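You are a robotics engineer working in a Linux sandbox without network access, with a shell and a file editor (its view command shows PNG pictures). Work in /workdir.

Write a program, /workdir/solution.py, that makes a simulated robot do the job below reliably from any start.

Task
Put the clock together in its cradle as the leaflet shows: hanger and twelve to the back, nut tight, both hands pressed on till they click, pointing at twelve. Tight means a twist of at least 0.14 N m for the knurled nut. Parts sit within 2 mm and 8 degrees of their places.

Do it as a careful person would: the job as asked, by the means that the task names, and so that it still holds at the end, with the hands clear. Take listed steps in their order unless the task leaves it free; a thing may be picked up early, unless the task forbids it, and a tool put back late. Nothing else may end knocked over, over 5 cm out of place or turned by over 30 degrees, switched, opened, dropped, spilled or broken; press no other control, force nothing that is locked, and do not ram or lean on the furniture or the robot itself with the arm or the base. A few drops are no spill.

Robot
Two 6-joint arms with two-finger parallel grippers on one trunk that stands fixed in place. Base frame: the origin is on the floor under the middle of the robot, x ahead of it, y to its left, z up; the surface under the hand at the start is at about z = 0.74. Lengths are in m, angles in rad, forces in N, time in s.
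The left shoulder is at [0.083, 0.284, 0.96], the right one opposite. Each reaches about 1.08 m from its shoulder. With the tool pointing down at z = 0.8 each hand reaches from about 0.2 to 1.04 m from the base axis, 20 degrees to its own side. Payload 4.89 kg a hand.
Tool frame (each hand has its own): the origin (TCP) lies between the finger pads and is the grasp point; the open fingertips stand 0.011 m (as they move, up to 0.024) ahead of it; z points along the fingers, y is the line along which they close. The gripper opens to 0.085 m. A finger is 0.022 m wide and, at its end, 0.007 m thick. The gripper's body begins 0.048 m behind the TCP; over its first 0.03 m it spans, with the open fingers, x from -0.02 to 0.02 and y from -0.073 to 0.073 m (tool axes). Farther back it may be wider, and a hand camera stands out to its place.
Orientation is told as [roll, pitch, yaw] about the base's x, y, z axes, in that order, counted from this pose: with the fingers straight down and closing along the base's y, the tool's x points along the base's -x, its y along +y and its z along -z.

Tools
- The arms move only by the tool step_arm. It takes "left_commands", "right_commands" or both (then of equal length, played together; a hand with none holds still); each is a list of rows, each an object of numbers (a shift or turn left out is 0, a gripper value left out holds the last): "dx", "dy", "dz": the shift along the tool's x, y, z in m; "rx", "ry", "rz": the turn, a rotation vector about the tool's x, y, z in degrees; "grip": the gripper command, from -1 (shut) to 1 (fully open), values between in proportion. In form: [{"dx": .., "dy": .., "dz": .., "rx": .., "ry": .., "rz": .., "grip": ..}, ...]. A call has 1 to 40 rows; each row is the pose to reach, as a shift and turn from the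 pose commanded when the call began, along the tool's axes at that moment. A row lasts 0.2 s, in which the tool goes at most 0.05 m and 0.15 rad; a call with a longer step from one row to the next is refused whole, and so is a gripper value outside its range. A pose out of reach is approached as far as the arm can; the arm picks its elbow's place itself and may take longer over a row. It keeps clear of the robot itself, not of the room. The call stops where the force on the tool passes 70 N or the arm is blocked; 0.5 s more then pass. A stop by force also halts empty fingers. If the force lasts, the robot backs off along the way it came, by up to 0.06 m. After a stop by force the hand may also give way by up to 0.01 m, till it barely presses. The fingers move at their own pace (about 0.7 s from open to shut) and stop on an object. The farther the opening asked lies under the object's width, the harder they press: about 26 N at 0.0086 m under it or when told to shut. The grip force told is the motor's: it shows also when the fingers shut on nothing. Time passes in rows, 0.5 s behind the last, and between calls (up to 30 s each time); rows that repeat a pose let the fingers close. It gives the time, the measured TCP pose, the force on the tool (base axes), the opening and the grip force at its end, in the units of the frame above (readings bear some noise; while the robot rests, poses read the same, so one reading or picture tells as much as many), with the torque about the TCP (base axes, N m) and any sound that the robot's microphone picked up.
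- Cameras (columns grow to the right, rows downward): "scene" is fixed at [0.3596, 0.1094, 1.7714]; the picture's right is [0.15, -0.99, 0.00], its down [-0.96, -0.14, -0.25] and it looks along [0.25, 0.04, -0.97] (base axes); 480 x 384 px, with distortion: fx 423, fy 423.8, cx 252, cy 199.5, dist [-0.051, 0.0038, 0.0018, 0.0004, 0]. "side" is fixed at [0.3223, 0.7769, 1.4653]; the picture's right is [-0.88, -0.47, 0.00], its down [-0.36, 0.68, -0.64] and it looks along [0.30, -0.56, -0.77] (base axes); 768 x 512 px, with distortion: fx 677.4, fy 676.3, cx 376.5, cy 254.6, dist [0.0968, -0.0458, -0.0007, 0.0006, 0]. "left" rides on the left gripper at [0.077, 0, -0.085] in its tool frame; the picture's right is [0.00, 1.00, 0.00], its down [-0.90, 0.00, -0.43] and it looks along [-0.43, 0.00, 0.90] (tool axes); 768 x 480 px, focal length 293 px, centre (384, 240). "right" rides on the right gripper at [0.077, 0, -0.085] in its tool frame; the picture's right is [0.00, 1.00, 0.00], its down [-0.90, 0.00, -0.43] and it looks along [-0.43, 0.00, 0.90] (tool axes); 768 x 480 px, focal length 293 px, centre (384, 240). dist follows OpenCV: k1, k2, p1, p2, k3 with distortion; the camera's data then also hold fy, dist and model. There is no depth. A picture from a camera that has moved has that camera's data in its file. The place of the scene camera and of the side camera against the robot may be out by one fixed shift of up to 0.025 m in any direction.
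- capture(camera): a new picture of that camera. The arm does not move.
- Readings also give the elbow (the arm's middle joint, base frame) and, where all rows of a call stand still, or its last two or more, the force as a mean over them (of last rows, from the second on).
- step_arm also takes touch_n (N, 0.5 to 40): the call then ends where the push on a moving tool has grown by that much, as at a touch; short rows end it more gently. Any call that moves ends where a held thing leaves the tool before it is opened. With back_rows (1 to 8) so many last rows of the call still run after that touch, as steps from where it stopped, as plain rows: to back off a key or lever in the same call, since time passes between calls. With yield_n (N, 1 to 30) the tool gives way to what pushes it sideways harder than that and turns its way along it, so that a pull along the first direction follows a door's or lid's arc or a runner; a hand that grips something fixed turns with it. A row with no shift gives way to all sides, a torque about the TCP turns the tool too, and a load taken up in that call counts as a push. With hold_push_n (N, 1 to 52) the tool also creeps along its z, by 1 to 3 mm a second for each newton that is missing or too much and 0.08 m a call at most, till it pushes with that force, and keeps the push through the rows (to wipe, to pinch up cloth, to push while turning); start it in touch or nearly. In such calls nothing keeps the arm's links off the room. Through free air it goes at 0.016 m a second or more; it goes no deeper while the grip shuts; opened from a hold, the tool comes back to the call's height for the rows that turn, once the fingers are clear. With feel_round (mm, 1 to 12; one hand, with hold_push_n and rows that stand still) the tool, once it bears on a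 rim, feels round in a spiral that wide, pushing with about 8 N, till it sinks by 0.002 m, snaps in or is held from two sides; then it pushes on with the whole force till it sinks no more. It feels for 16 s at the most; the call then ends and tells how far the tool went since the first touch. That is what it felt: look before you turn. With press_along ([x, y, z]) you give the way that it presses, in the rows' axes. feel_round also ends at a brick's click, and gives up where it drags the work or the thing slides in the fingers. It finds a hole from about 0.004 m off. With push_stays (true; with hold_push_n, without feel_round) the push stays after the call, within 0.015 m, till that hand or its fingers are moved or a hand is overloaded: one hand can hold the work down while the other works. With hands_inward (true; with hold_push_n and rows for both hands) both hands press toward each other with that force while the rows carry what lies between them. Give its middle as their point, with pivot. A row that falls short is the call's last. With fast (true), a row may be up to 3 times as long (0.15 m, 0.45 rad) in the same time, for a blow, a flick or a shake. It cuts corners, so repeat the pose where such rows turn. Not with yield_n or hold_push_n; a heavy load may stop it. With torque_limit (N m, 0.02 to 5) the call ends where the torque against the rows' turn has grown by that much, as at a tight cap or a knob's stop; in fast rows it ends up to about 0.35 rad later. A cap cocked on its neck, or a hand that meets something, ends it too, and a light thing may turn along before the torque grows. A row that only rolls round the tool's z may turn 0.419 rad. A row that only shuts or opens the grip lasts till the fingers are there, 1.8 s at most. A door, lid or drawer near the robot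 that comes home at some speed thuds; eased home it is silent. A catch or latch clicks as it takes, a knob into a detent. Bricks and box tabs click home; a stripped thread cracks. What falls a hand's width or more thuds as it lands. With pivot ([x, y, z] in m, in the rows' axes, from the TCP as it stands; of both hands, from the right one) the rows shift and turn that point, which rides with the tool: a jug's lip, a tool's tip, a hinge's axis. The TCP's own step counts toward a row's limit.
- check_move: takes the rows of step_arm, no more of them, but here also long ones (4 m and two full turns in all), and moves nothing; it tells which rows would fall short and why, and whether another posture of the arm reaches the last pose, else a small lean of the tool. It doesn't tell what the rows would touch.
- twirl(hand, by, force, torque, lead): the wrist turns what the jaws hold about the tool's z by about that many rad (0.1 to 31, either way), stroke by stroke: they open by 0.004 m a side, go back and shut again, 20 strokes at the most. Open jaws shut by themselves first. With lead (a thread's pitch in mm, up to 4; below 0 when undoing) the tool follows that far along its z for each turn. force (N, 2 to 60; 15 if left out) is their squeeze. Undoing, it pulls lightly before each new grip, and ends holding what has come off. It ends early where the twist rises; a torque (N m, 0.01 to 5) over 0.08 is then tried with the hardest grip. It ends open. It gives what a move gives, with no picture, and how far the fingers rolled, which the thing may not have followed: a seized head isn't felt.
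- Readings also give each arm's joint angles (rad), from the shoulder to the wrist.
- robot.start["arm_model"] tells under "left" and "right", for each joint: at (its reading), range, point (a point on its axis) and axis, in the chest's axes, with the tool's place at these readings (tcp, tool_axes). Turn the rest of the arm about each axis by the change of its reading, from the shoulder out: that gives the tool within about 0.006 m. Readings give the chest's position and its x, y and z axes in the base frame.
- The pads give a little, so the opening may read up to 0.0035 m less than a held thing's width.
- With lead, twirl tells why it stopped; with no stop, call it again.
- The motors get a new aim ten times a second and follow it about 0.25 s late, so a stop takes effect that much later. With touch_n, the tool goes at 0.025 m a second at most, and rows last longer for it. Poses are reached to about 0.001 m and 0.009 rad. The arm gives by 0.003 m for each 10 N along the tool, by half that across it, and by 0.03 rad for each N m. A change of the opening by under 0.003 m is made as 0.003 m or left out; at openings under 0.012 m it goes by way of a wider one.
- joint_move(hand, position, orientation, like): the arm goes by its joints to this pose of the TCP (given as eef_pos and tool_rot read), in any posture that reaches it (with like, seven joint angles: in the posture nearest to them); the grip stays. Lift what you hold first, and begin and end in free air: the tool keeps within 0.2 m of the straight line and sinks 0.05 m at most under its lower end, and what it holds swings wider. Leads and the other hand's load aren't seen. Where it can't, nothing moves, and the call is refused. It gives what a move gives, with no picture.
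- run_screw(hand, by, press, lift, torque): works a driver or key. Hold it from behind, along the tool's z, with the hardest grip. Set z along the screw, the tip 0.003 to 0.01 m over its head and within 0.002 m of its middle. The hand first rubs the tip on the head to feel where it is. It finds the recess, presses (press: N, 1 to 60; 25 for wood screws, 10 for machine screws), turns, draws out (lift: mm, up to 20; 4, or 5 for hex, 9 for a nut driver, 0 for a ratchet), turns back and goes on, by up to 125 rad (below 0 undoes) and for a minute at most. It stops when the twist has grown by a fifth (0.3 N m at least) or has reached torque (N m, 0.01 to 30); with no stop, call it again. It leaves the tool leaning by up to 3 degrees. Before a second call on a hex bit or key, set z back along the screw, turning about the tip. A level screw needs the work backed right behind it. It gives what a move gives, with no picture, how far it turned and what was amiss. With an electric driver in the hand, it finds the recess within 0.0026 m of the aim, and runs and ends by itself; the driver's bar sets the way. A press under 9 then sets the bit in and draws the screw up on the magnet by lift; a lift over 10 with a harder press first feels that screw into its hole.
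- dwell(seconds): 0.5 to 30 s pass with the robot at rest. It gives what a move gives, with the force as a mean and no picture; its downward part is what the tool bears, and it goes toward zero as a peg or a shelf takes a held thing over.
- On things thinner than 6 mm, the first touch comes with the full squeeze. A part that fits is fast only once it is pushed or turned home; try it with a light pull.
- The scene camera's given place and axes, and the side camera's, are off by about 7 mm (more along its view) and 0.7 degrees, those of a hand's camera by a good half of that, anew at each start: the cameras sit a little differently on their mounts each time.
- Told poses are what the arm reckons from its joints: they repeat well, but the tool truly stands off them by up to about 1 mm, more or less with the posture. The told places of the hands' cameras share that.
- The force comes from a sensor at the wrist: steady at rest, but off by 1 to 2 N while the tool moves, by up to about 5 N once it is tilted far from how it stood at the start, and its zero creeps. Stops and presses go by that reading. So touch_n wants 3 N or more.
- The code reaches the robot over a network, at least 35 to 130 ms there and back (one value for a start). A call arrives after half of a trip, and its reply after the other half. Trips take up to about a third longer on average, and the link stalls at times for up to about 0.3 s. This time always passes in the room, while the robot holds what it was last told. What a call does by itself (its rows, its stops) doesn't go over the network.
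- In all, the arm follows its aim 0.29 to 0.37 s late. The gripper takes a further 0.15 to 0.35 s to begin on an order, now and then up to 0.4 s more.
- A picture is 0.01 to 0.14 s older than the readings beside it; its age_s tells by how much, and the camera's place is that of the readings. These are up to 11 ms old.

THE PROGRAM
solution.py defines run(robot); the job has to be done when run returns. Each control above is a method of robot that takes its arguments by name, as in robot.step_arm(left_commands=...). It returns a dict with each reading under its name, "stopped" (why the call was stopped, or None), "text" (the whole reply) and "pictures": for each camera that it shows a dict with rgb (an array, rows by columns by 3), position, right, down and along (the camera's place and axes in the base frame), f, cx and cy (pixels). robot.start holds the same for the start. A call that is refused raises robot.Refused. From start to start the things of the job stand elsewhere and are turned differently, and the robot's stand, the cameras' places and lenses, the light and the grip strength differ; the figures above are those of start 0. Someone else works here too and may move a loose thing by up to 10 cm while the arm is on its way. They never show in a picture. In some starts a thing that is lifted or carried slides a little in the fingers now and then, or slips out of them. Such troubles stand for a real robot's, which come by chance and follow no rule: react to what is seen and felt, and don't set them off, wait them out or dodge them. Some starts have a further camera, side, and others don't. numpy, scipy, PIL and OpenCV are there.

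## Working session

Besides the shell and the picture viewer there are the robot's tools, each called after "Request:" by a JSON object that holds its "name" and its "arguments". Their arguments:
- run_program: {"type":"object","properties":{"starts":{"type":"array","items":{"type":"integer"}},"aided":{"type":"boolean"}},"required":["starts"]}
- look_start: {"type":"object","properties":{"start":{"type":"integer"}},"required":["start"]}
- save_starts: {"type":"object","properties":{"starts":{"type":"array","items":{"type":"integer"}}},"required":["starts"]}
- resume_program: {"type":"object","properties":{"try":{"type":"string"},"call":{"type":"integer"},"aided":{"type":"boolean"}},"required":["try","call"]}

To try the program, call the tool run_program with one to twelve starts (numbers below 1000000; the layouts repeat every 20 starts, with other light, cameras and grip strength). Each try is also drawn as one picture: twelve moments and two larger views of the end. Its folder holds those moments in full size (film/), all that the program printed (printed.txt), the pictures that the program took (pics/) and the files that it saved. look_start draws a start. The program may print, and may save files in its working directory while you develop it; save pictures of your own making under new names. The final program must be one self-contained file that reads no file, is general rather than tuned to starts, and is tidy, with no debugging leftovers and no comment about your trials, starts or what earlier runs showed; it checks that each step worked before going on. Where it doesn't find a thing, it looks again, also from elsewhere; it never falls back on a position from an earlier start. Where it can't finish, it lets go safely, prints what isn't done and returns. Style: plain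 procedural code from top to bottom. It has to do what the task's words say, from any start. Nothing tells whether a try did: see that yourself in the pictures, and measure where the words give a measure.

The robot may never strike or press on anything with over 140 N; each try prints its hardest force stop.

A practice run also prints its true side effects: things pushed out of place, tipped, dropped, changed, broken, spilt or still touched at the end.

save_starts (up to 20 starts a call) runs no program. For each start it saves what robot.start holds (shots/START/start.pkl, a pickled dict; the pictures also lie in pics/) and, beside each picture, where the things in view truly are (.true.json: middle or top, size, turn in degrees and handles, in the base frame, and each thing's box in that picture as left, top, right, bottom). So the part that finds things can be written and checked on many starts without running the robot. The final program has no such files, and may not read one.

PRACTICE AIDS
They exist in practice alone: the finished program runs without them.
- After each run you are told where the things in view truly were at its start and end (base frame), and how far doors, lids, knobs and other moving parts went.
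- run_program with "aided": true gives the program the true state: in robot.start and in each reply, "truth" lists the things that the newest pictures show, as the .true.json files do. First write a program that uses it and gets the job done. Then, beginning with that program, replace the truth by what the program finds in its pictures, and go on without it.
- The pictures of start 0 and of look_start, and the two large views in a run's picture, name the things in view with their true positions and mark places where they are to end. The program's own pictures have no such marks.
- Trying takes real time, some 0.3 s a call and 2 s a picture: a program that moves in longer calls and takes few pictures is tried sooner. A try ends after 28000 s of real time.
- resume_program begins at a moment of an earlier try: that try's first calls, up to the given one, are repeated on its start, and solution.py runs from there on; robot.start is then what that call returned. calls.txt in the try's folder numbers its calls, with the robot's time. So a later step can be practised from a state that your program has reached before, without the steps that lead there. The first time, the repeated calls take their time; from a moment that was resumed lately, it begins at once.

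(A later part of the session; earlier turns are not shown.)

Request:
{"name": "run_program", "arguments": {"starts": [200,201,202,203,204,205,206,207,208,209,210,211]}}

```text
start 200: the program ran to its end; ended at 755 s after 334 calls; force stops 0; side effects: none; picture: runs/059_start200/film.png
truly, at the start (base frame, m): clock movement middle [0.55, 0.167, 0.763], turned -178.0 degrees; rubber washer middle [0.535, -0.165, 0.756], turned -67.0 degrees; poured clock face middle [0.574, 0.388, 0.818], turned -44.0 degrees; brass washer middle [0.557, -0.215, 0.756], turned -67.0 degrees; knurled nut middle [0.595, -0.194, 0.752], turned -148.0 degrees; hour hand middle [0.645, -0.146, 0.758], turned -67.0 degrees; minute hand middle [0.678, -0.197, 0.758], turned -67.0 degrees; dial rest middle [0.574, 0.388, 0.777], turned -72.0 degrees; clock parts board middle [0.619, -0.189, 0.747], turned -67.0 degrees
truly, at the end (base frame, m): clock movement middle [0.696, 0.17, 0.825], turned -88.0 degrees; rubber washer middle [0.686, 0.17, 0.819], turned -100.0 degrees; poured clock face middle [0.686, 0.17, 0.823], turned -90.0 degrees; brass washer middle [0.685, 0.17, 0.827], turned -105.0 degrees; knurled nut middle [0.685, 0.17, 0.831], turned 164.0 degrees; hour hand middle [0.704, 0.17, 0.839], turned -92.0 degrees; minute hand middle [0.715, 0.17, 0.846], turned -90.0 degrees; dial rest middle [0.574, 0.388, 0.777], turned -72.0 degrees
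[332] The clock is put together.

start 201: the program ran to its end; ended at 755 s after 340 calls; force stops 0; side effects: none; picture: runs/059_start201/film.png
truly, at the start (base frame, m): clock movement middle [0.603, 0.015, 0.763], turned 23.0 degrees; rubber washer middle [0.492, -0.085, 0.756], turned -95.0 degrees; poured clock face middle [0.53, 0.257, 0.818], turned -86.0 degrees; brass washer middle [0.488, -0.14, 0.756], turned -95.0 degrees; knurled nut middle [0.425, -0.277, 0.744], turned -167.0 degrees; hour hand middle [0.598, -0.119, 0.758], turned -95.0 degrees; minute hand middle [0.604, -0.18, 0.758], turned -95.0 degrees; dial rest middle [0.53, 0.257, 0.777], turned -114.0 degrees; clock parts board middle [0.555, -0.146, 0.747], turned -95.0 degrees; leaflet middle [0.847, 0.188, 0.873], turned -103.0 degrees
truly, at the end (base frame, m): clock movement middle [0.646, 0.12, 0.825], turned -89.0 degrees; rubber washer middle [0.635, 0.12, 0.819], turned -136.0 degrees; poured clock face middle [0.635, 0.12, 0.823], turned -90.0 degrees; brass washer middle [0.635, 0.12, 0.827], turned -141.0 degrees; knurled nut middle [0.635, 0.12, 0.831], turned 147.0 degrees; hour hand middle [0.654, 0.12, 0.839], turned -90.0 degrees; minute hand middle [0.665, 0.12, 0.846], turned -91.0 degrees
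[338] The clock is put together.

start 202: the program ran to its end; ended at 821 s after 379 calls; force stops 0; side effects: none; picture: runs/059_start202/film.png
truly, at the start (base frame, m): clock movement middle [0.531, 0.123, 0.763], turned -18.0 degrees; rubber washer middle [0.593, -0.028, 0.756], turned -120.0 degrees; poured clock face middle [0.645, 0.463, 0.818], turned -63.0 degrees; brass washer middle [0.565, -0.076, 0.756], turned -120.0 degrees; knurled nut middle [0.59, -0.277, 0.744], turned -137.0 degrees; hour hand middle [0.674, -0.104, 0.758], turned -120.0 degrees; minute hand middle [0.653, -0.162, 0.758], turned -120.0 degrees; clock parts board middle [0.624, -0.11, 0.747], turned -120.0 degrees; dial rest middle [0.645, 0.463, 0.777], turned -91.0 degrees
truly, at the end (base frame, m): clock movement middle [0.646, 0.17, 0.825], turned -88.0 degrees; rubber washer middle [0.636, 0.17, 0.819], turned -165.0 degrees; poured clock face middle [0.635, 0.17, 0.823], turned -88.0 degrees; brass washer middle [0.635, 0.17, 0.827], turned -172.0 degrees; knurled nut middle [0.635, 0.17, 0.831], turned -180.0 degrees; hour hand middle [0.654, 0.17, 0.839], turned -88.0 degrees; minute hand middle [0.664, 0.17, 0.846], turned -90.0 degrees; dial rest middle [0.645, 0.463, 0.777], turned -91.0 degrees
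[307] With the minute hand: the right arm stopped: stopped in row 5 (right hand): the held thing left the tool; the commanded pose is now the measured one.
[363] The minute hand did not sit right.
[377] The clock is put together.

start 203: the program ran to its end; ended at 758 s after 333 calls; force stops 0; side effects: none; picture: runs/059_start203/film.png
truly, at the start (base frame, m): clock movement middle [0.697, -0.079, 0.763], turned 176.0 degrees; rubber washer middle [0.699, -0.209, 0.756], turned -90.0 degrees; poured clock face middle [0.694, 0.279, 0.818], turned -91.0 degrees; brass washer middle [0.699, -0.264, 0.756], turned -90.0 degrees; knurled nut middle [0.637, -0.281, 0.744], turned -119.0 degrees; hour hand middle [0.808, -0.234, 0.758], turned -90.0 degrees; minute hand middle [0.818, -0.294, 0.758], turned -90.0 degrees; dial rest middle [0.694, 0.279, 0.777], turned -119.0 degrees; clock parts board middle [0.767, -0.264, 0.747], turned -90.0 degrees
truly, at the end (base frame, m): clock movement middle [0.746, 0.07, 0.825], turned -88.0 degrees; rubber washer middle [0.736, 0.07, 0.819], turned -129.0 degrees; poured clock face middle [0.736, 0.07, 0.823], turned -89.0 degrees; brass washer middle [0.735, 0.07, 0.827], turned -113.0 degrees; knurled nut middle [0.735, 0.07, 0.831], turned -158.0 degrees; hour hand middle [0.754, 0.07, 0.839], turned -89.0 degrees; minute hand middle [0.765, 0.07, 0.846], turned -90.0 degrees
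[330] The clock is put together.

start 204: the program ran to its end; ended at 792 s after 369 calls; force stops 0; side effects: none; picture: runs/059_start204/film.png
truly, at the start (base frame, m): clock movement middle [0.761, 0.035, 0.763], turned 16.0 degrees; rubber washer middle [0.571, -0.209, 0.756], turned -69.0 degrees; poured clock face middle [0.618, 0.271, 0.818], turned -77.0 degrees; brass washer middle [0.59, -0.261, 0.756], turned -69.0 degrees; knurled nut middle [0.655, -0.451, 0.744], turned -143.0 degrees; hour hand middle [0.681, -0.194, 0.758], turned -69.0 degrees; minute hand middle [0.713, -0.246, 0.758], turned -69.0 degrees; clock parts board middle [0.654, -0.236, 0.747], turned -69.0 degrees
truly, at the end (base frame, m): clock movement middle [0.696, -0.03, 0.825], turned -88.0 degrees; rubber washer middle [0.685, -0.03, 0.819], turned -108.0 degrees; poured clock face middle [0.685, -0.03, 0.823], turned -86.0 degrees; brass washer middle [0.685, -0.03, 0.827], turned -99.0 degrees; knurled nut middle [0.685, -0.03, 0.831], turned -173.0 degrees; hour hand middle [0.703, -0.031, 0.839], turned -92.0 degrees; minute hand middle [0.714, -0.029, 0.845], turned -89.0 degrees
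[299] The hour hand did not sit right.
[353] The minute hand did not sit right.
[367] The clock is put together.

start 205: the program ran to its end; ended at 763 s after 329 calls; force stops 0; side effects: none; picture: runs/059_start205/film.png
truly, at the start (base frame, m): clock movement middle [0.643, -0.145, 0.763], turned -83.0 degrees; rubber washer middle [0.736, -0.243, 0.756], turned -111.0 degrees; poured clock face middle [0.683, 0.277, 0.818], turned -35.0 degrees; brass washer middle [0.717, -0.294, 0.756], turned -111.0 degrees; knurled nut middle [0.627, -0.447, 0.744], turned 2.0 degrees; hour hand middle [0.829, -0.305, 0.758], turned -111.0 degrees; minute hand middle [0.818, -0.365, 0.758], turned -111.0 degrees; dial rest middle [0.683, 0.277, 0.777], turned -63.0 degrees; leaflet middle [1.009, 0.076, 0.873], turned -76.0 degrees; clock parts board middle [0.78, -0.318, 0.747], turned -111.0 degrees
truly, at the end (base frame, m): clock movement middle [0.746, -0.03, 0.825], turned -90.0 degrees; rubber washer middle [0.736, -0.031, 0.819], turned -138.0 degrees; poured clock face middle [0.736, -0.03, 0.823], turned -92.0 degrees; brass washer middle [0.736, -0.03, 0.827], turned -138.0 degrees; knurled nut middle [0.735, -0.03, 0.831], turned -25.0 degrees; hour hand middle [0.754, -0.031, 0.839], turned -92.0 degrees; minute hand middle [0.765, -0.033, 0.846], turned -96.0 degrees
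[327] The clock is put together.

start 206: the program ran to its end; ended at 855 s after 389 calls; force stops 0; side effects: none; picture: runs/059_start206/film.png
truly, at the start (base frame, m): clock movement middle [0.442, -0.104, 0.763], turned -172.0 degrees; rubber washer middle [0.658, -0.288, 0.756], turned -87.0 degrees; poured clock face middle [0.487, 0.212, 0.818], turned -77.0 degrees; brass washer middle [0.661, -0.342, 0.756], turned -87.0 degrees; knurled nut middle [0.707, -0.367, 0.752], turned 94.0 degrees; hour hand middle [0.768, -0.307, 0.758], turned -87.0 degrees; minute hand middle [0.782, -0.366, 0.758], turned -87.0 degrees; dial rest middle [0.487, 0.212, 0.777], turned -105.0 degrees; leaflet middle [0.802, 0.056, 0.873], turned -84.0 degrees; clock parts board middle [0.729, -0.339, 0.747], turned -87.0 degrees
truly, at the end (base frame, m): clock movement middle [0.596, 0.02, 0.825], turned -89.0 degrees; rubber washer middle [0.586, 0.02, 0.819], turned -107.0 degrees; poured clock face middle [0.586, 0.02, 0.823], turned -89.0 degrees; brass washer middle [0.586, 0.02, 0.827], turned -107.0 degrees; knurled nut middle [0.585, 0.02, 0.831], turned 57.0 degrees; hour hand middle [0.604, 0.02, 0.839], turned -91.0 degrees; minute hand middle [0.615, 0.021, 0.846], turned -89.0 degrees
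[300] With the hour hand: the right arm stopped: stopped in row 5 (right hand): the held thing left the tool; the commanded pose is now the measured one.
[387] The clock is put together.

start 207: the program ran to its end; ended at 746 s after 329 calls; force stops 0; side effects: none; picture: runs/059_start207/film.png
truly, at the start (base frame, m): clock movement middle [0.607, 0.099, 0.763], turned 30.0 degrees; rubber washer middle [0.508, -0.24, 0.756], turned -92.0 degrees; poured clock face middle [0.577, 0.266, 0.818], turned -28.0 degrees; brass washer middle [0.506, -0.295, 0.756], turned -92.0 degrees; knurled nut middle [0.714, -0.336, 0.744], turned -38.0 degrees; hour hand middle [0.616, -0.269, 0.758], turned -92.0 degrees; minute hand middle [0.624, -0.33, 0.758], turned -92.0 degrees; dial rest middle [0.577, 0.266, 0.777], turned -56.0 degrees; clock parts board middle [0.574, -0.298, 0.747], turned -92.0 degrees; leaflet middle [0.896, 0.1, 0.873], turned -85.0 degrees
truly, at the end (base frame, m): clock movement middle [0.696, 0.02, 0.825], turned -89.0 degrees; rubber washer middle [0.685, 0.02, 0.819], turned -128.0 degrees; poured clock face middle [0.686, 0.02, 0.823], turned -90.0 degrees; brass washer middle [0.686, 0.02, 0.827], turned -121.0 degrees; knurled nut middle [0.685, 0.02, 0.831], turned -71.0 degrees; hour hand middle [0.704, 0.02, 0.839], turned -92.0 degrees; minute hand middle [0.715, 0.02, 0.846], turned -90.0 degrees
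[327] The clock is put together.

start 208: the program ran to its end; ended at 801 s after 378 calls; force stops 0; side effects: none; picture: runs/059_start208/film.png
truly, at the start (base frame, m): clock movement middle [0.581, 0.056, 0.763], turned 30.0 degrees; rubber washer middle [0.555, -0.121, 0.756], turned -83.0 degrees; poured clock face middle [0.657, 0.432, 0.818], turned -60.0 degrees; brass washer middle [0.562, -0.175, 0.756], turned -83.0 degrees; knurled nut middle [0.751, -0.363, 0.744], turned 112.0 degrees; hour hand middle [0.666, -0.132, 0.758], turned -83.0 degrees; minute hand middle [0.684, -0.19, 0.758], turned -83.0 degrees; clock parts board middle [0.629, -0.167, 0.747], turned -83.0 degrees; dial rest middle [0.657, 0.432, 0.777], turned -88.0 degrees; leaflet middle [0.95, 0.189, 0.873], turned -74.0 degrees
truly, at the end (base frame, m): clock movement middle [0.696, 0.17, 0.825], turned -88.0 degrees; rubber washer middle [0.686, 0.17, 0.819], turned -120.0 degrees; poured clock face middle [0.685, 0.17, 0.823], turned -89.0 degrees; brass washer middle [0.685, 0.17, 0.827], turned -119.0 degrees; knurled nut middle [0.685, 0.17, 0.831], turned 76.0 degrees; hour hand middle [0.704, 0.17, 0.839], turned -90.0 degrees; minute hand middle [0.714, 0.17, 0.846], turned -90.0 degrees; dial rest middle [0.657, 0.432, 0.777], turned -88.0 degrees
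[112] With the rubber washer: the right arm stopped: stopped in row 3 (right hand): the held thing left the tool; the commanded pose is now the measured one.
[361] The minute hand did not sit right.
[375] The clock is put together.

start 209: the program ran to its end; ended at 844 s after 375 calls; force stops 0; side effects: none; picture: runs/059_start209/film.png
truly, at the start (base frame, m): clock movement middle [0.598, -0.171, 0.763], turned -150.0 degrees; rubber washer middle [0.517, -0.369, 0.756], turned -72.0 degrees; poured clock face middle [0.555, 0.225, 0.818], turned -36.0 degrees; brass washer middle [0.534, -0.421, 0.756], turned -72.0 degrees; knurled nut middle [0.638, -0.484, 0.748], turned 105.0 degrees; hour hand middle [0.628, -0.359, 0.758], turned -72.0 degrees; minute hand middle [0.657, -0.412, 0.758], turned -72.0 degrees; dial rest middle [0.555, 0.225, 0.777], turned -64.0 degrees; leaflet middle [0.87, 0.066, 0.873], turned -80.0 degrees; clock parts board middle [0.598, -0.4, 0.747], turned -72.0 degrees
truly, at the end (base frame, m): clock movement middle [0.647, -0.03, 0.825], turned -90.0 degrees; rubber washer middle [0.635, -0.03, 0.819], turned -121.0 degrees; poured clock face middle [0.635, -0.03, 0.823], turned -90.0 degrees; brass washer middle [0.635, -0.03, 0.827], turned -78.0 degrees; knurled nut middle [0.636, -0.03, 0.831], turned 168.0 degrees; hour hand middle [0.654, -0.03, 0.839], turned -90.0 degrees; minute hand middle [0.665, -0.03, 0.846], turned -90.0 degrees; clock parts board middle [0.599, -0.4, 0.747], turned -72.0 degrees
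[109] With the rubber washer: the right arm stopped: stopped in row 3 (right hand): the held thing left the tool; the commanded pose is now the measured one.
[373] The clock is put together.

start 210: the program ran to its end; ended at 774 s after 351 calls; force stops 0; side effects: none; picture: runs/059_start210/film.png
truly, at the start (base frame, m): clock movement middle [0.722, -0.145, 0.763], turned 135.0 degrees; rubber washer middle [0.503, -0.32, 0.756], turned -90.0 degrees; poured clock face middle [0.641, 0.192, 0.818], turned -59.0 degrees; brass washer middle [0.503, -0.375, 0.756], turned -90.0 degrees; knurled nut middle [0.711, -0.55, 0.744], turned -9.0 degrees; hour hand middle [0.611, -0.345, 0.758], turned -90.0 degrees; minute hand middle [0.622, -0.405, 0.758], turned -90.0 degrees; dial rest middle [0.641, 0.192, 0.777], turned -87.0 degrees; clock parts board middle [0.571, -0.375, 0.747], turned -90.0 degrees
truly, at the end (base frame, m): clock movement middle [0.696, -0.03, 0.825], turned -88.0 degrees; rubber washer middle [0.685, -0.03, 0.819], turned -106.0 degrees; poured clock face middle [0.685, -0.03, 0.823], turned -88.0 degrees; brass washer middle [0.684, -0.03, 0.827], turned -105.0 degrees; knurled nut middle [0.685, -0.03, 0.831], turned -31.0 degrees; hour hand middle [0.704, -0.03, 0.839], turned -89.0 degrees; minute hand middle [0.714, -0.03, 0.846], turned -90.0 degrees; clock parts board middle [0.571, -0.375, 0.747], turned -90.0 degrees
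[335] The minute hand did not sit right.
[349] The clock is put together.

start 211: the program ran to its end; ended at 1067 s after 488 calls; force stops 0; side effects: none; picture: runs/059_start211/film.png
truly, at the start (base frame, m): clock movement middle [0.801, 0.066, 0.763], turned 6.0 degrees; rubber washer middle [0.777, -0.1, 0.756], turned -96.0 degrees; poured clock face middle [0.662, 0.362, 0.818], turned -89.0 degrees; brass washer middle [0.771, -0.154, 0.756], turned -96.0 degrees; knurled nut middle [0.628, -0.28, 0.744], turned 147.0 degrees; hour hand middle [0.882, -0.136, 0.758], turned -96.0 degrees; minute hand middle [0.887, -0.197, 0.758], turned -96.0 degrees; dial rest middle [0.662, 0.362, 0.777], turned -117.0 degrees; clock parts board middle [0.839, -0.162, 0.747], turned -96.0 degrees
truly, at the end (base frame, m): clock movement middle [0.746, 0.17, 0.825], turned -88.0 degrees; rubber washer middle [0.735, 0.17, 0.819], turned -135.0 degrees; poured clock face middle [0.735, 0.17, 0.823], turned -91.0 degrees; brass washer middle [0.735, 0.17, 0.827], turned -136.0 degrees; knurled nut middle [0.735, 0.17, 0.831], turned 90.0 degrees; hour hand middle [0.754, 0.169, 0.838], turned -91.0 degrees; minute hand middle [0.765, 0.169, 0.846], turned -93.0 degrees
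[232] With the nut: the right arm stopped: stopped in row 5 (right hand): the held thing left the tool; the commanded pose is now the measured one.
[262] With the nut: the right arm stopped: stopped in row 6 (right hand): the held thing left the tool; the commanded pose is now the measured one.
[318] With the nut: the nut does not come tight.
[393] The hour hand did not sit right.
[435] With the minute hand: the right arm stopped: stopped in row 5 (right hand): the held thing left the tool; the commanded pose is now the measured one.
[485] The clock is put together.
```

```bash
cd /workdir; rm -rf runs/059*/pics; for s in 200 201 202 203 204 205 206 207 208 209 210 211; do echo -n "$s: "; grep -E "on seat (hour|minute|mov)|\] dial \[" runs/059_start$s/log.txt | awk '{for(i=1;i<=NF;i++) if($i=="yaw"){printf "%s:%s ", substr($2=="dial"?$2:$4,1,2), $(i+1)}}'; echo; done; for p in "208 106 113" "209 103 110" "202 301 308" "206 294 301" "211 226 233" "211 256 263" "211 429 436"; do set -- $p; echo == $1; awk -v a=$2 -v b=$3 '$1>=a && $1<=b' runs/059_start$1/trace.txt | cut -c1-100; done
```

```text
200: di:0.0 mo:0.4 di:0.6 ho:-0.8 mi:-0.0 
201: di:0.0 mo:-0.6 di:0.1 ho:0.1 mi:-0.8 
202: di:0.0 mo:-0.0 di:1.0 ho:0.5 mi:53.2 mi:55.2 mi:-6.5 mi:0.3 mi:0.2 
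203: di:0.0 mo:-0.3 di:1.3 ho:1.0 mi:-0.6 
204: di:0.0 mo:-0.4 di:3.2 ho:-4.3 ho:-1.8 ho:-1.7 mi:-19.7 mi:1.2 mi:1.3 
205: di:0.0 mo:-0.2 di:-1.7 ho:-1.5 mi:-5.6 
206: di:0.0 mo:0.0 di:1.8 ho:-103.7 ho:-105.4 ho:-0.7 mi:0.9 
207: di:0.0 mo:-0.5 di:0.1 ho:-1.3 mi:-0.4 
208: di:0.0 mo:-0.4 di:1.0 ho:-0.4 mi:-13.0 mi:0.0 mi:-0.0 
209: di:0.0 mo:-0.2 di:1.6 ho:0.7 mi:-0.7 
210: di:0.0 mo:0.5 di:0.8 ho:-0.3 mi:-5.3 mi:0.6 mi:0.6 
211: di:0.0 mo:-0.7 di:-3.7 di:-1.0 ho:-12.4 ho:-1.1 ho:-1.1 mi:-63.7 mi:-64.3 mi:-2.6 
== 208
106 step_arm r t181 p[ 555.4 -121.1  891. ] r[ 0.1  0.  34.8] F[-0.3  0.3 -0.2] w39.2 g0  | 
107 step_arm r t186 p[ 555.3 -120.8  795.6] r[ 0.1  0.  34.8] F[-0.2  0.1  0.2] w39.2 g0 {'touch_n':
109 step_arm r t188 p[ 555.7 -120.4  773.8] r[ 0.1  0.  34.8] F[ 0.   0.4 -0.2] w39.2 g0 {'touch_n':
111 step_arm r t190 p[ 555.8 -120.4  773.8] r[ 0.1  0.  35.3] F[-0.3  0.5  0. ] w22.4 g29  | 
112 step_arm r t191 p[ 555.4 -120.5  796.1] r[ 0.1 -0.1 35.3] F[-0.2  0.4 -0.5] w23.6 g0  | stopped 
113 dwell r t192 p[ 555.4 -120.5  796.1] r[ 0.1 -0.1 35.3] F[ 0.   0.2 -0.6] w23.6 g0 {'seconds': 1.
== 209
103 step_arm r t179 p[ 516.9 -368.6  890.7] r[ 0.   0.2 45. ] F[-0.1 -0.3 -0.1] w39.4 g0  | 
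104 step_arm r t184 p[ 517.  -368.8  795.5] r[ 0.   0.2 45.1] F[-0.2  0.2  0.2] w39.4 g0 {'touch_n':
106 step_arm r t186 p[ 516.5 -368.5  773.9] r[ 0.   0.2 45.1] F[ 0.  -0.1 -0.2] w39.4 g0 {'touch_n':
108 step_arm r t188 p[ 516.5 -368.5  774. ] r[ 0.   0.2 45.1] F[-0.1  0.2  0.6] w21.5 g26  | 
109 step_arm r t189 p[ 517.  -368.5  797. ] r[-0.1  0.2 45.1] F[ 0.2 -0.1 -0.2] w23.8 g0  | stopped 
110 dwell r t190 p[ 516.9 -368.6  796.9] r[ 0.   0.2 45.1] F[ 0.2  0.1 -0.4] w23.8 g0 {'seconds': 1.
== 202
301 step_arm r t697 p[ 626.6 -146.6  895. ] r[ -0.1  -0.1 -15.9] F[-0.3 -0.7  0. ] w26.9 g0  | 
302 step_arm r t702 p[ 627.3 -146.4  799.9] r[ -0.1  -0.1 -15.9] F[-0.5  0.1  1.1] w26.9 g0 {'touch_
304 step_arm r t704 p[ 627.1 -146.4  779.2] r[ -0.1  -0.1 -15.9] F[ 0.2 -0.1  0.5] w26.9 g0 {'touch_
306 step_arm r t706 p[ 627.2 -146.4  779.2] r[ -0.1  -0.1 -15.9] F[-0.2 -0.1  0.5] w14.0 g33  | 
307 step_arm r t707 p[ 627.2 -146.5  804.1] r[ -0.1   0.  -15.9] F[ 0.2 -0.2 -0.8] w0.0 g27  | stopp
308 dwell r t709 p[ 627.2 -146.5  804.1] r[ -0.1  -0.1 -15.9] F[ 0.1 -0.4 -0.8] w0.0 g26 {'seconds':
== 206
295 step_arm r t699 p[ 749.5 -307.1  779.4] r[ 0.   0.  17.3] F[-0.1  0.4  0. ] w14.1 g39  | 
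296 step_arm r t701 p[ 749.2 -307.   804.1] r[ 0.   0.  17.3] F[-0.4  0.5 -0.9] w14.1 g39  | 
298 step_arm r t704 p[ 564.9 -171.3  804.1] r[ 0.   0.  17.3] F[ 0.   0.2 -0.9] w14.1 g39  | 
300 step_arm r t706 p[ 569.8 -122.7  883.9] r[-0.1 -0.2 16.8] F[-0.3  0.1 -0.3] w0.0 g28  | stopped 
301 dwell r t708 p[ 569.8 -122.6  884. ] r[ 0.  -0.3 16.8] F[-0.2 -0.1 -0.4] w0.0 g27 {'seconds': 1.
== 211
226 step_arm r t414 p[ 628.1 -279.7  880.3] r[ 0.1  0.  29.8] F[ 0.  -0.4  0.8] w33.5 g0  | 
227 step_arm r t418 p[ 628.3 -279.6  786.4] r[ 0.1  0.  29.8] F[ 0.1 -0.1  0.5] w33.5 g0 {'touch_n':
229 step_arm r t421 p[ 628.4 -279.8  765.2] r[ 0.1  0.  29.8] F[-0.3 -0.6  1.1] w33.5 g0 {'touch_n':
231 step_arm r t422 p[ 628.5 -279.8  765.2] r[ 0.1  0.  29.8] F[-0.4 -0.4  0.9] w20.9 g28  | 
232 step_arm r t424 p[ 628.1 -279.7  789.8] r[ 0.1  0.  29.8] F[ 0.1 -0.4  0.4] w0.0 g22  | stopped 
233 dwell r t426 p[ 628.1 -279.7  789.6] r[ 0.1  0.  29.8] F[ 0.  -0.4  0.3] w0.0 g22 {'seconds': 1.
== 211
257 step_arm r t469 p[ 628.2 -279.9  764.6] r[-0.1 -0.1 24.9] F[ 0.  -0.9  0.5] w33.8 g0 {'touch_n':
259 step_arm r t471 p[ 628.2 -280.   764.5] r[-0.1 -0.1 24.9] F[-0.3 -0.6  0.6] w20.5 g28  | 
260 step_arm r t473 p[ 627.9 -279.6  789.4] r[-0.1 -0.1 24.9] F[ 0.3 -0.1  0.4] w20.5 g28  | 
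262 step_arm r t475 p[ 628.2 -120.6  800.1] r[-0.2  0.  24.9] F[ 0.2 -0.8  0.3] w0.0 g22  | stopped 
263 dwell r t477 p[ 628.2 -120.7  800. ] r[-0.1 -0.1 24.9] F[-0.1 -1.   0.3] w0.0 g21 {'seconds': 1.
== 211
429 step_arm r t963 p[ 856.6 -193.8  895.1] r[ 0.2 -0.1  8. ] F[-0.8 -0.2 -0.1] w27.4 g0  | 
430 step_arm r t967 p[ 857.5 -194.1  801.1] r[ 0.2 -0.1  8. ] F[-0.4 -0.3  0.6] w27.4 g0 {'touch_n':
432 step_arm r t970 p[ 857.3 -194.2  780.9] r[ 0.2 -0.1  8. ] F[-0.2  0.   0.1] w27.4 g0 {'touch_n':
434 step_arm r t972 p[ 857.4 -194.3  781. ] r[ 0.2 -0.1  8. ] F[-0.1 -0.2  0.6] w14.0 g28  | 
435 step_arm r t973 p[ 857.4 -194.2  805.1] r[ 0.2 -0.1  8. ] F[-0.7  0.  -0.6] w0.0 g22  | stopped 
436 dwell r t975 p[ 857.4 -194.2  804.9] r[ 0.2 -0.1  8. ] F[-1.  -0.1 -0.4] w0.0 g21 {'seconds': 1.
```

```bash
cd /workdir; for r in runs/04[1-4]* runs/035* runs/058* runs/059*; do awk '/w39\.[0-9] g0 .*touch/{p=1;next} p&&/step_arm/{ if ($0 ~ /w2[0-6]\.[0-9] /) {match($0,/w2[0-9.]+ g[0-9]+/); printf "%s ", substr($0,RSTART,RLENGTH)}; p=0}' $r/trace.txt; [[ $r == *044_start66 ]] && echo; done | fold -w 200; echo; for p in "204 335 353" "208 343 361" "210 318 335"; do set -- $p; echo == $1; awk -F'[][]' -v a=$2 -v b=$3 '$2>=a && $2<=b' runs/059_start$1/log.txt | grep -v step_arm | cut -c1-150; awk -v a=$2 -v b=$3 '$1>=a+2 && $1<=b-7' runs/059_start$1/trace.txt | cut -c1-120; done
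```

```text
w25.2 g1 w24.8 g1 w24.8 g0 w25.6 g2 w25.5 g3 w25.7 g3 w25.2 g3 w26.8 g0 w24.8 g1 w25.2 g1 w24.9 g2 w24.9 g2 w25.6 g4 w24.8 g2 w25.2 g2 w25.1 g2 w24.8 g1 w24.8 g1 w24.8 g1 w24.9 g1 w25.2 g2 w25.0 g1 w2
5.3 g0 w24.8 g2 
w25.2 g2 w26.0 g3 w25.5 g3 w24.7 g1 w24.7 g1 w25.2 g2 w25.2 g3 w24.8 g2 w25.1 g0 w25.1 g2 w25.1 g2 w24.3 g2 w26.4 g0 w24.4 g7 w26.0 g0 w24.9 g3 w25.2 g3 w22.6 g21 w23.3 g23 w24.8 g1 w24.8 g1 w26.5 g0 
w25.8 g0 w26.7 g0 w24.8 g2 w24.7 g3 w22.4 g29 w24.8 g3 w21.5 g26 w25.7 g1 w24.8 g2 
== 204
[346] on seat minute hand [684.6 -30.2 848.4] yaw -19.7 tilt 0.0 off [-0.   0.2  0.4] support 0.793 colour 0.922
[346] shaft [684.6 -30.2 817.4] yaw -0.4 tilt 0.0
[353] PRINT The minute hand did not sit right.
337 step_arm r t742 p[684.6 -30.1 873.8] r[-0.1 -0.1  1.4] F[0.8 0.3 1.8] w8.2 g0 {'touch_n': 4.0} | stopped in row 6 (r
338 step_arm r t744 p[684.4 -30.1 872.1] r[-0.1 -0.3  1.4] F[-2.9 -1.1 16.4] w8.2 g1 {'hold_push_n': 18.0} | heard: snap
339 step_arm r t746 p[684.3 -29.8 913.5] r[-0.1 -0.1  1.4] F[ 1.   0.8 -0.3] w8.2 g0  | 
340 step_arm r t748 p[684.3 -29.8 913.5] r[-0.2 -0.1  1.4] F[ 0.9  0.4 -0.2] w50.3 g0  | 
341 step_arm r t751 p[685.1 -30.5 918.9] r[ 0.  -0.1 57.4] F[0. 1. 0.] w50.3 g0  | 
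343 step_arm r t754 p[685.  -30.3 918.8] r[0. 0. 0.] F[ 0.6  0.6 -0.3] w50.3 g0  | 
345 step_arm r t757 p[685.1 -30.4 918.1] r[ -0.1  -0.1 -57.4] F[ 0.9  1.  -0.3] w50.3 g0  | 
== 208
[354] on seat minute hand [685.  170.1 849.3] yaw -13.0 tilt 0.0 off [-0.3  0.1  0.6] support 0.748 colour 0.919
[354] shaft [685.  170.1 818.2] yaw -0.4 tilt 0.0
[361] PRINT The minute hand did not sit right.
345 step_arm r t750 p[684.9 170.1 874.3] r[-0.2  0.   0.5] F[-0.6  0.5  1.7] w8.0 g0 {'touch_n': 4.0} | stopped in row 6
346 step_arm r t753 p[684.7 170.4 872.8] r[-0.1 -0.2  0.4] F[-4.  -2.5 17.9] w8.4 g1 {'hold_push_n': 18.0} | heard: snap
347 step_arm r t755 p[684.9 170.7 913.7] r[-0.2  0.   0.5] F[-0.2  0.7 -0.1] w8.0 g0  | 
348 step_arm r t756 p[684.9 170.7 913.6] r[-0.2  0.   0.5] F[-0.2  0.8 -0.3] w49.6 g0  | 
349 step_arm r t759 p[685.4 170.1 918.7] r[ 0.   0.1 57.2] F[-0.1  0.3  0.1] w49.6 g0  | 
351 step_arm r t762 p[685.3 170.2 918.6] r[ 0.   0.1 -0.1] F[-0.3  0.8  0. ] w49.6 g0  | 
353 step_arm r t764 p[685.1 169.4 919.2] r[ -0.1   0.1 -57.1] F[-0.3  0.4  0.3] w49.6 g0  | 
== 210
[328] on seat minute hand [684.9 -30.1 849. ] yaw -5.3 tilt 0.0 off [-0.2 -0.2  0.4] support 0.799 colour 0.897
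[328] shaft [684.9 -30.1 818.1] yaw 0.5 tilt 0.0
[335] PRINT The minute hand did not sit right.
320 step_arm r t726 p[685.1 -29.9 873.1] r[-0.1 -0.3  0.6] F[-3.5 -2.2 18.8] w8.9 g0 {'hold_push_n': 18.0} | heard: snap
321 step_arm r t728 p[685.1 -30.1 914.4] r[-0.1 -0.1  0.6] F[ 0.1  0.  -0.3] w8.3 g0  | 
322 step_arm r t730 p[685.1 -30.1 914.3] r[-0.1 -0.1  0.6] F[ 0.3 -0.3 -0.4] w50.2 g0  | 
323 step_arm r t732 p[684.8 -30.  918.7] r[-0.1 -0.1 57.1] F[ 0.2 -0.1 -0.4] w50.2 g0  | 
325 step_arm r t735 p[685.1 -30.1 919. ] r[0.2 0.  0.3] F[ 0.2 -0.3  0. ] w50.2 g0  | 
327 step_arm r t738 p[685.  -30.  918.9] r[ -0.2   0.  -57.1] F[ 0.4  0.5 -0.3] w50.2 g0  | awk: fatal: cannot open file `runs/043_start100/trace.txt' for reading: No such file or directory
awk: fatal: cannot open file `runs/043_start103/trace.txt' for reading: No such file or directory
```

```bash
cd /workdir; for s in 200 201 202 203 204 205 206 207 208 209 210 211; do echo -n "$s: "; grep -h squeeze runs/059_start$s/log.txt | awk '{printf "%.1f:%.1f/%.0f ", $3,$4,$5}'; echo; done | paste - - - - ; for p in "204 325 338" "208 333 346" "210 308 320" "200 312 325"; do set -- $p; echo == $1; awk -F'[][]' -v a=$2 -v b=$3 '$2>=a && $2<=b' runs/059_start$1/log.txt | grep -v step_arm | tail -3| cut -c1-150; awk -v a=$2 -v b=$3 '$1>=a+3 && $1<=b-1' runs/059_start$1/trace.txt | cut -c1-120; done
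```

```text
200: 2.1:24.8/1 2.5:24.4/2 	201: 2.1:24.8/1 2.5:24.4/2 	202: 2.1:24.4/3 	203: 2.1:24.7/2 
204: 2.1:24.5/5 	205: 2.1:24.8/2 	206: 2.1:24.8/2 	207: 2.1:24.7/3 
208: 2.1:22.4/29 2.1:24.8/3 	209: 2.1:21.5/26 2.1:25.0/3 	210: 2.1:24.8/2 	211: 2.1:24.8/2 
== 204
[328] in hand minute hand [-0.2 -0.  19. ] was [-0.2 -0.  18.9] [ 664.8 -220.9  785.5] yaw 22.0 tilt 4.7 support 0.751 0.770 slide 0.034
[330] in hand minute hand [ 0.4 -0.4 18.9] was [-0.2 -0.  19. ] [683.7 -30.8 866. ] yaw 22.0 tilt 2.8 support 0.478 0.374 slide 0.541
[332] lowered [-0.2 -0.   0.1  2.   4.   1.8]
329 step_arm r t730 p[682.5 -30.6 884.9] r[-0.3 -4.6 14.5] F[ 0.6  0.2 -0.4] w13.9 g44  | 
331 step_arm r t733 p[684.3 -30.1 877.8] r[ 0.1  0.2 -6.1] F[ 0.8  0.4 -0.5] w13.9 g44  | 
332 step_arm r t734 p[684.8 -30.1 868.2] r[ 0.1  0.2 -6.1] F[0.6 0.6 0.9] w13.9 g44 {'touch_n': 4.0} | stopped in row 4 
333 step_arm r t735 p[684.8 -30.1 868.2] r[ 0.1  0.2 -6.1] F[0.4 0.5 0.3] w26.9 g0  | 
334 step_arm r t737 p[684.9 -30.2 912.8] r[ 0.1  0.2 -6.1] F[ 0.5  0.8 -0.1] w26.9 g0  | 
335 step_arm r t739 p[684.9 -30.2 912.8] r[ 0.1  0.2 -6.1] F[0.8 0.6 0. ] w8.2 g0  | 
336 step_arm r t740 p[684.7 -30.1 887.2] r[-0.2 -0.1  1.4] F[ 1.   1.2 -0.1] w8.2 g0  | 
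337 step_arm r t742 p[684.6 -30.1 873.8] r[-0.1 -0.1  1.4] F[0.8 0.3 1.8] w8.2 g0 {'touch_n': 4.0} | stopped in row 6 (r
== 208
[337] in hand minute hand [ 0.1  0.1 18.1] was [ 0.2  0.  18.2] [684.8 169.8 866.7] yaw 0.5 tilt 2.3 support 0.738 0.748 slide 0.230
[339] lowered [ 0.4 -0.2  4.2 -5.   3.  -6. ]
[340] pushed {'yield_n': 1.0} [-0.1 -0.3  0.3  0.  -2.  -4. ]
336 step_arm r t737 p[684.9 169.7 884.8] r[ 0.2  0.  15.5] F[-0.1  0.4  0.2] w14.0 g37  | 
338 step_arm r t738 p[684.9 169.6 877. ] r[ 0.2  0.  15.4] F[-0.1  0.6  0.4] w14.0 g36  | 
339 step_arm r t740 p[685.8 169.8 872.3] r[-0.3  0.2 14.9] F[-0.1  0.9  0.1] w14.0 g36 {'touch_n': 4.0} | stopped in row
340 step_arm r t742 p[685.3 169.7 868.4] r[ 0.  -0.1 15. ] F[-1.1  1.3  6.5] w14.0 g36 {'hold_push_n': 7.0, 'yield_n': 1
341 step_arm r t744 p[685.2 169.7 868.6] r[ 0.  -0.1 15. ] F[-0.1  0.4  0.5] w27.2 g0  | 
342 step_arm r t746 p[685.  169.4 910.1] r[ 0.  -0.1 15. ] F[-0.6  0.6 -0.5] w27.2 g0  | 
343 step_arm r t747 p[685.  169.4 910. ] r[ 0.  -0.1 15. ] F[-0.6  0.5 -0.1] w8.0 g0  | 
344 step_arm r t749 p[685.1 170.2 887.7] r[-0.2  0.   0.4] F[0.2 0.8 0.6] w8.0 g0  | 
345 step_arm r t750 p[684.9 170.1 874.3] r[-0.2  0.   0.5] F[-0.6  0.5  1.7] w8.0 g0 {'touch_n': 4.0} | stopped in row 6
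== 210
[310] in hand minute hand [-0.2 -0.  18.3] was [-0.4 -0.1 18.3] [ 592.6 -219.4  786.4] yaw -0.3 tilt 1.0 support 0.657 0.698 slide 0.027
[312] in hand minute hand [-0.5 -0.1 18.4] was [-0.2 -0.  18.3] [685.1 -29.7 866.3] yaw 0.8 tilt 0.9 support 0.673 0.744 slide 0.332
[314] lowered [ 0.  -0.1  0.2 -2.  -3.  -4.4]
311 step_arm r t712 p[684.6 -29.7 884.7] r[-0.1 -0.2 15.5] F[ 0.1 -0.2  0.4] w13.9 g29  | 
313 step_arm r t714 p[684.7 -29.9 877.5] r[-0.1 -0.2 15.5] F[0.5 0.1 0.2] w13.9 g29  | 
314 step_arm r t715 p[684.7 -30.  868.5] r[-0.1 -0.2 15. ] F[0.3 0.4 1.2] w13.9 g29 {'touch_n': 4.0} | stopped in row 4 
315 step_arm r t717 p[684.7 -30.  868.5] r[-0.1 -0.2 15. ] F[-0.1  0.1  0.5] w27.1 g0  | 
316 step_arm r t718 p[684.4 -30.  912.9] r[-0.1 -0.2 15. ] F[ 0.4 -0.1 -0.4] w27.1 g0  | 
317 step_arm r t720 p[684.4 -29.9 912.8] r[-0.1 -0.2 15. ] F[ 0.5  0.  -0.1] w8.3 g0  | 
318 step_arm r t722 p[684.8 -30.1 887.8] r[-0.1 -0.1  0.6] F[0.4 0.  0.1] w8.3 g0  | 
319 step_arm r t723 p[685.2 -30.  874.5] r[-0.1 -0.1  0.6] F[0.1 0.1 1.3] w8.3 g0 {'touch_n': 4.0} | stopped in row 6 (r
== 200
[315] in hand minute hand [ 1.   0.1 18.7] was [ 0.4 -0.1 18.8] [684.2 169.2 866.5] yaw 0.4 tilt 0.5 support 0.703 0.748 slide 0.435
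[317] lowered [ 0.  -0.   4.   2.   0.   1.3]
[318] pushed {'yield_n': 1.0} [-0.4 -0.   0.4  4.  -4.   0.3]
316 step_arm r t721 p[686.8 170.  877.5] r[ 0.1  0.  14.7] F[0.6 0.2 0.6] w14.1 g32  | 
317 step_arm r t722 p[686.2 169.6 872. ] r[ 0.1  0.  14.7] F[-0.7 -0.4  1.9] w14.1 g32 {'touch_n': 4.0} | stopped in row
318 step_arm r t725 p[685.8 169.6 868.4] r[ 0.2 -0.2 14.7] F[1.  0.5 6.8] w14.1 g32 {'hold_push_n': 7.0, 'yield_n': 1.0}
319 step_arm r t727 p[685.7 169.6 868.5] r[ 0.2 -0.2 14.7] F[ 0.5 -0.1  0.6] w27.3 g0  | 
320 step_arm r t729 p[685.3 169.4 909.8] r[ 0.2 -0.2 14.7] F[0.6 0.6 0.5] w27.3 g0  | 
321 step_arm r t730 p[685.3 169.4 909.7] r[ 0.2 -0.2 14.7] F[0.2 0.8 0.2] w8.4 g0  | 
322 step_arm r t732 p[685.7 169.6 886.6] r[-0.1  0.2  0.4] F[ 1.  -0.1  0.8] w8.4 g0  | 
323 step_arm r t734 p[684.9 169.1 873.6] r[-0.1  0.2  0.4] F[ 0.7 -0.1  2.4] w8.4 g0 {'touch_n': 4.0} | stopped in row 6
324 step_arm r t736 p[684.6 169.2 872.1] r[0.  0.  0.4] F[-3.  -3.1 18.6] w8.8 g1 {'hold_push_n': 18.0} | heard: snap
```

```bash
cd /workdir; awk -F'[][]' '$2>=280 && $2<=350' runs/059_start211/log.txt | grep -v "step_arm" | cut -c1-150 | head -30; grep twirl runs/059_start211/trace.txt | sed 's/{.*}//' | cut -c1-260; echo; grep twirl runs/059_start200/trace.txt | sed 's/{.*}//' | cut -c1-260
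```

```text
[282] locate nut [ 625.9 -199.1  747.2] yaw -4.1 tilt 0.0
[286] locate nut [ 626.  -199.1  746.7] yaw 0.0 tilt 0.0
[290] low look [ 625.9 -199.   746.8] yaw 0.0 tilt 0.0 0.826 yaw 30.000 lean 0.000
[292] at depth [ 0.2  0.   0.3 -2.  -0.   4.4] 0.730
[295] in hand nut [ 0.2  0.2 18.3] was [ 0.2  0.1 18.3] [ 626.  -199.1  772. ] yaw -0.0 tilt 0.8 support 0.740 0.747 slide 0.089
[297] in hand nut [ 0.1  0.2 18.4] was [ 0.2  0.2 18.3] [626.1 -20.  781.2] yaw -0.0 tilt 0.8 support 0.722 0.741 slide 0.041
[299] in hand nut [-0.6  0.1 18.2] was [ 0.1  0.2 18.4] [736.5 170.  867.9] yaw -31.0 tilt 2.4 support 0.742 0.744 slide 0.661
[301] lowered [ 0.4 -0.1 -0.7  2.  -4.  -0.5]
[317]     317 twirl r t740 p[735.9 170.5 851.2] r[-0.6  0.   9.8] F[-0.1  0.3  0. ] w31.7 g0 {'by': 6.283185307179586, 'force': 15, 'torque': 0.2, 'le
[318] PRINT With the nut: the nut does not come tight.
[325] on seat nut [734.8 170.2 834.7] yaw -0.7 tilt 0.0 off [ 0.  -0.   0.1] support 0.752 colour 0.763
[325] dial [734.3 169.7 825.8] yaw -3.7 tilt 0.0
[325] shaft [734.9 169.8 818.1] yaw -0.7 tilt 0.0
[329]     329 twirl r t771 p[734.7 170.2 855.5] r[  0.    0.2 -24.8] F[-0.1 -0.4  0.3] w31.7 g0 {'by': 6.283185307179586, 'force': 15, 'torque': 0.2, 
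[337] on seat nut [734.8 170.4 834.5] yaw -0.7 tilt 0.0 off [-0.1  0.6 -0.2] support 0.765 colour 0.763
[337] dial [734.2 169.9 825.7] yaw -1.0 tilt 0.0
[337] shaft [734.8 170.3 817.9] yaw -0.7 tilt 0.0
[337] ==== checkpoint hour hand robot t 782.500 real 1105.750
307 twirl r t575 p[734.6 170.3 854.4] r[-0.3  0.2  0.4] F[ 0.6 -0.4  0.3] w31.7 g0  | fingers rolled: 6.283 strokes: 4
309 twirl r t606 p[734.7 170.2 853. ] r[ 0.3 -0.4  0.1] F[ 0.  -0.5  0.5] w31.3 g0  | fingers rolled: 6.283 strokes: 4
311 twirl r t637 p[735.6 170.1 851.3] r[ 0.  -0.1  0.1] F[ 0.1 -0.7  0.2] w31.3 g0  | fingers rolled: 6.283 strokes: 4
313 twirl r t668 p[735.6 169.7 853.1] r[-0.5  0.2  0.1] F[0.1 0.4 0. ] w31.7 g0  | fingers rolled: 6.283 strokes: 4
315 twirl r t699 p[734.7 169.6 852.1] r[ 0.2 -0.2 -0.1] F[ 0.2 -0.4 -0.4] w31.7 g0  | fingers rolled: 6.283 strokes: 4
317 twirl r t740 p[735.9 170.5 851.2] r[-0.6  0.   9.8] F[-0.1  0.3  0. ] w31.7 g0  | fingers rolled: 5.585 strokes: 5 stopped: it turns too hard, or the strokes slip, at about 0.19 N m
329 twirl r t771 p[734.7 170.2 855.5] r[  0.    0.2 -24.8] F[-0.1 -0.4  0.3] w31.7 g0  | fingers rolled: 0.157 strokes: 2 stopped: the twist at the wrist rose to the torque asked for

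243 twirl r t449 p[684.8 169.5 853.3] r[ 0.4 -0.2  0.2] F[0.3 0.4 0. ] w31.5 g0  | fingers rolled: 6.283 strokes: 4
245 twirl r t481 p[685.2 169.6 851.1] r[-0.6 -0.1 -0.1] F[0.9 0.  0.4] w31.5 g0  | fingers rolled: 6.283 strokes: 4
247 twirl r t512 p[685.2 169.4 851.3] r[ 0.5 -0.1  0.4] F[ 1.  -0.7  0.7] w31.5 g0  | fingers rolled: 6.283 strokes: 4
249 twirl r t543 p[685.2 169.8 851.5] r[-0.5 -0.2  0.2] F[-0.1  0.1  0.4] w31.9 g0  | fingers rolled: 6.283 strokes: 4
251 twirl r t574 p[684.9 169.3 851.6] r[-0.2 -0.7 -0.1] F[ 1.2 -0.7  0.3] w31.9 g0  | fingers rolled: 6.283 strokes: 4
253 twirl r t605 p[684.2 169.4 851.7] r[0.3 0.2 0. ] F[ 0.8 -0.8  0.2] w31.9 g0  | fingers rolled: 6.283 strokes: 4
255 twirl r t622 p[686.  170.  852.9] r[ 0.3  0.2 26. ] F[ 0.8 -0.6  0.8] w31.5 g0  | fingers rolled: 0.454 strokes: 2 stopped: the twist at the wrist rose to the torque asked for
```

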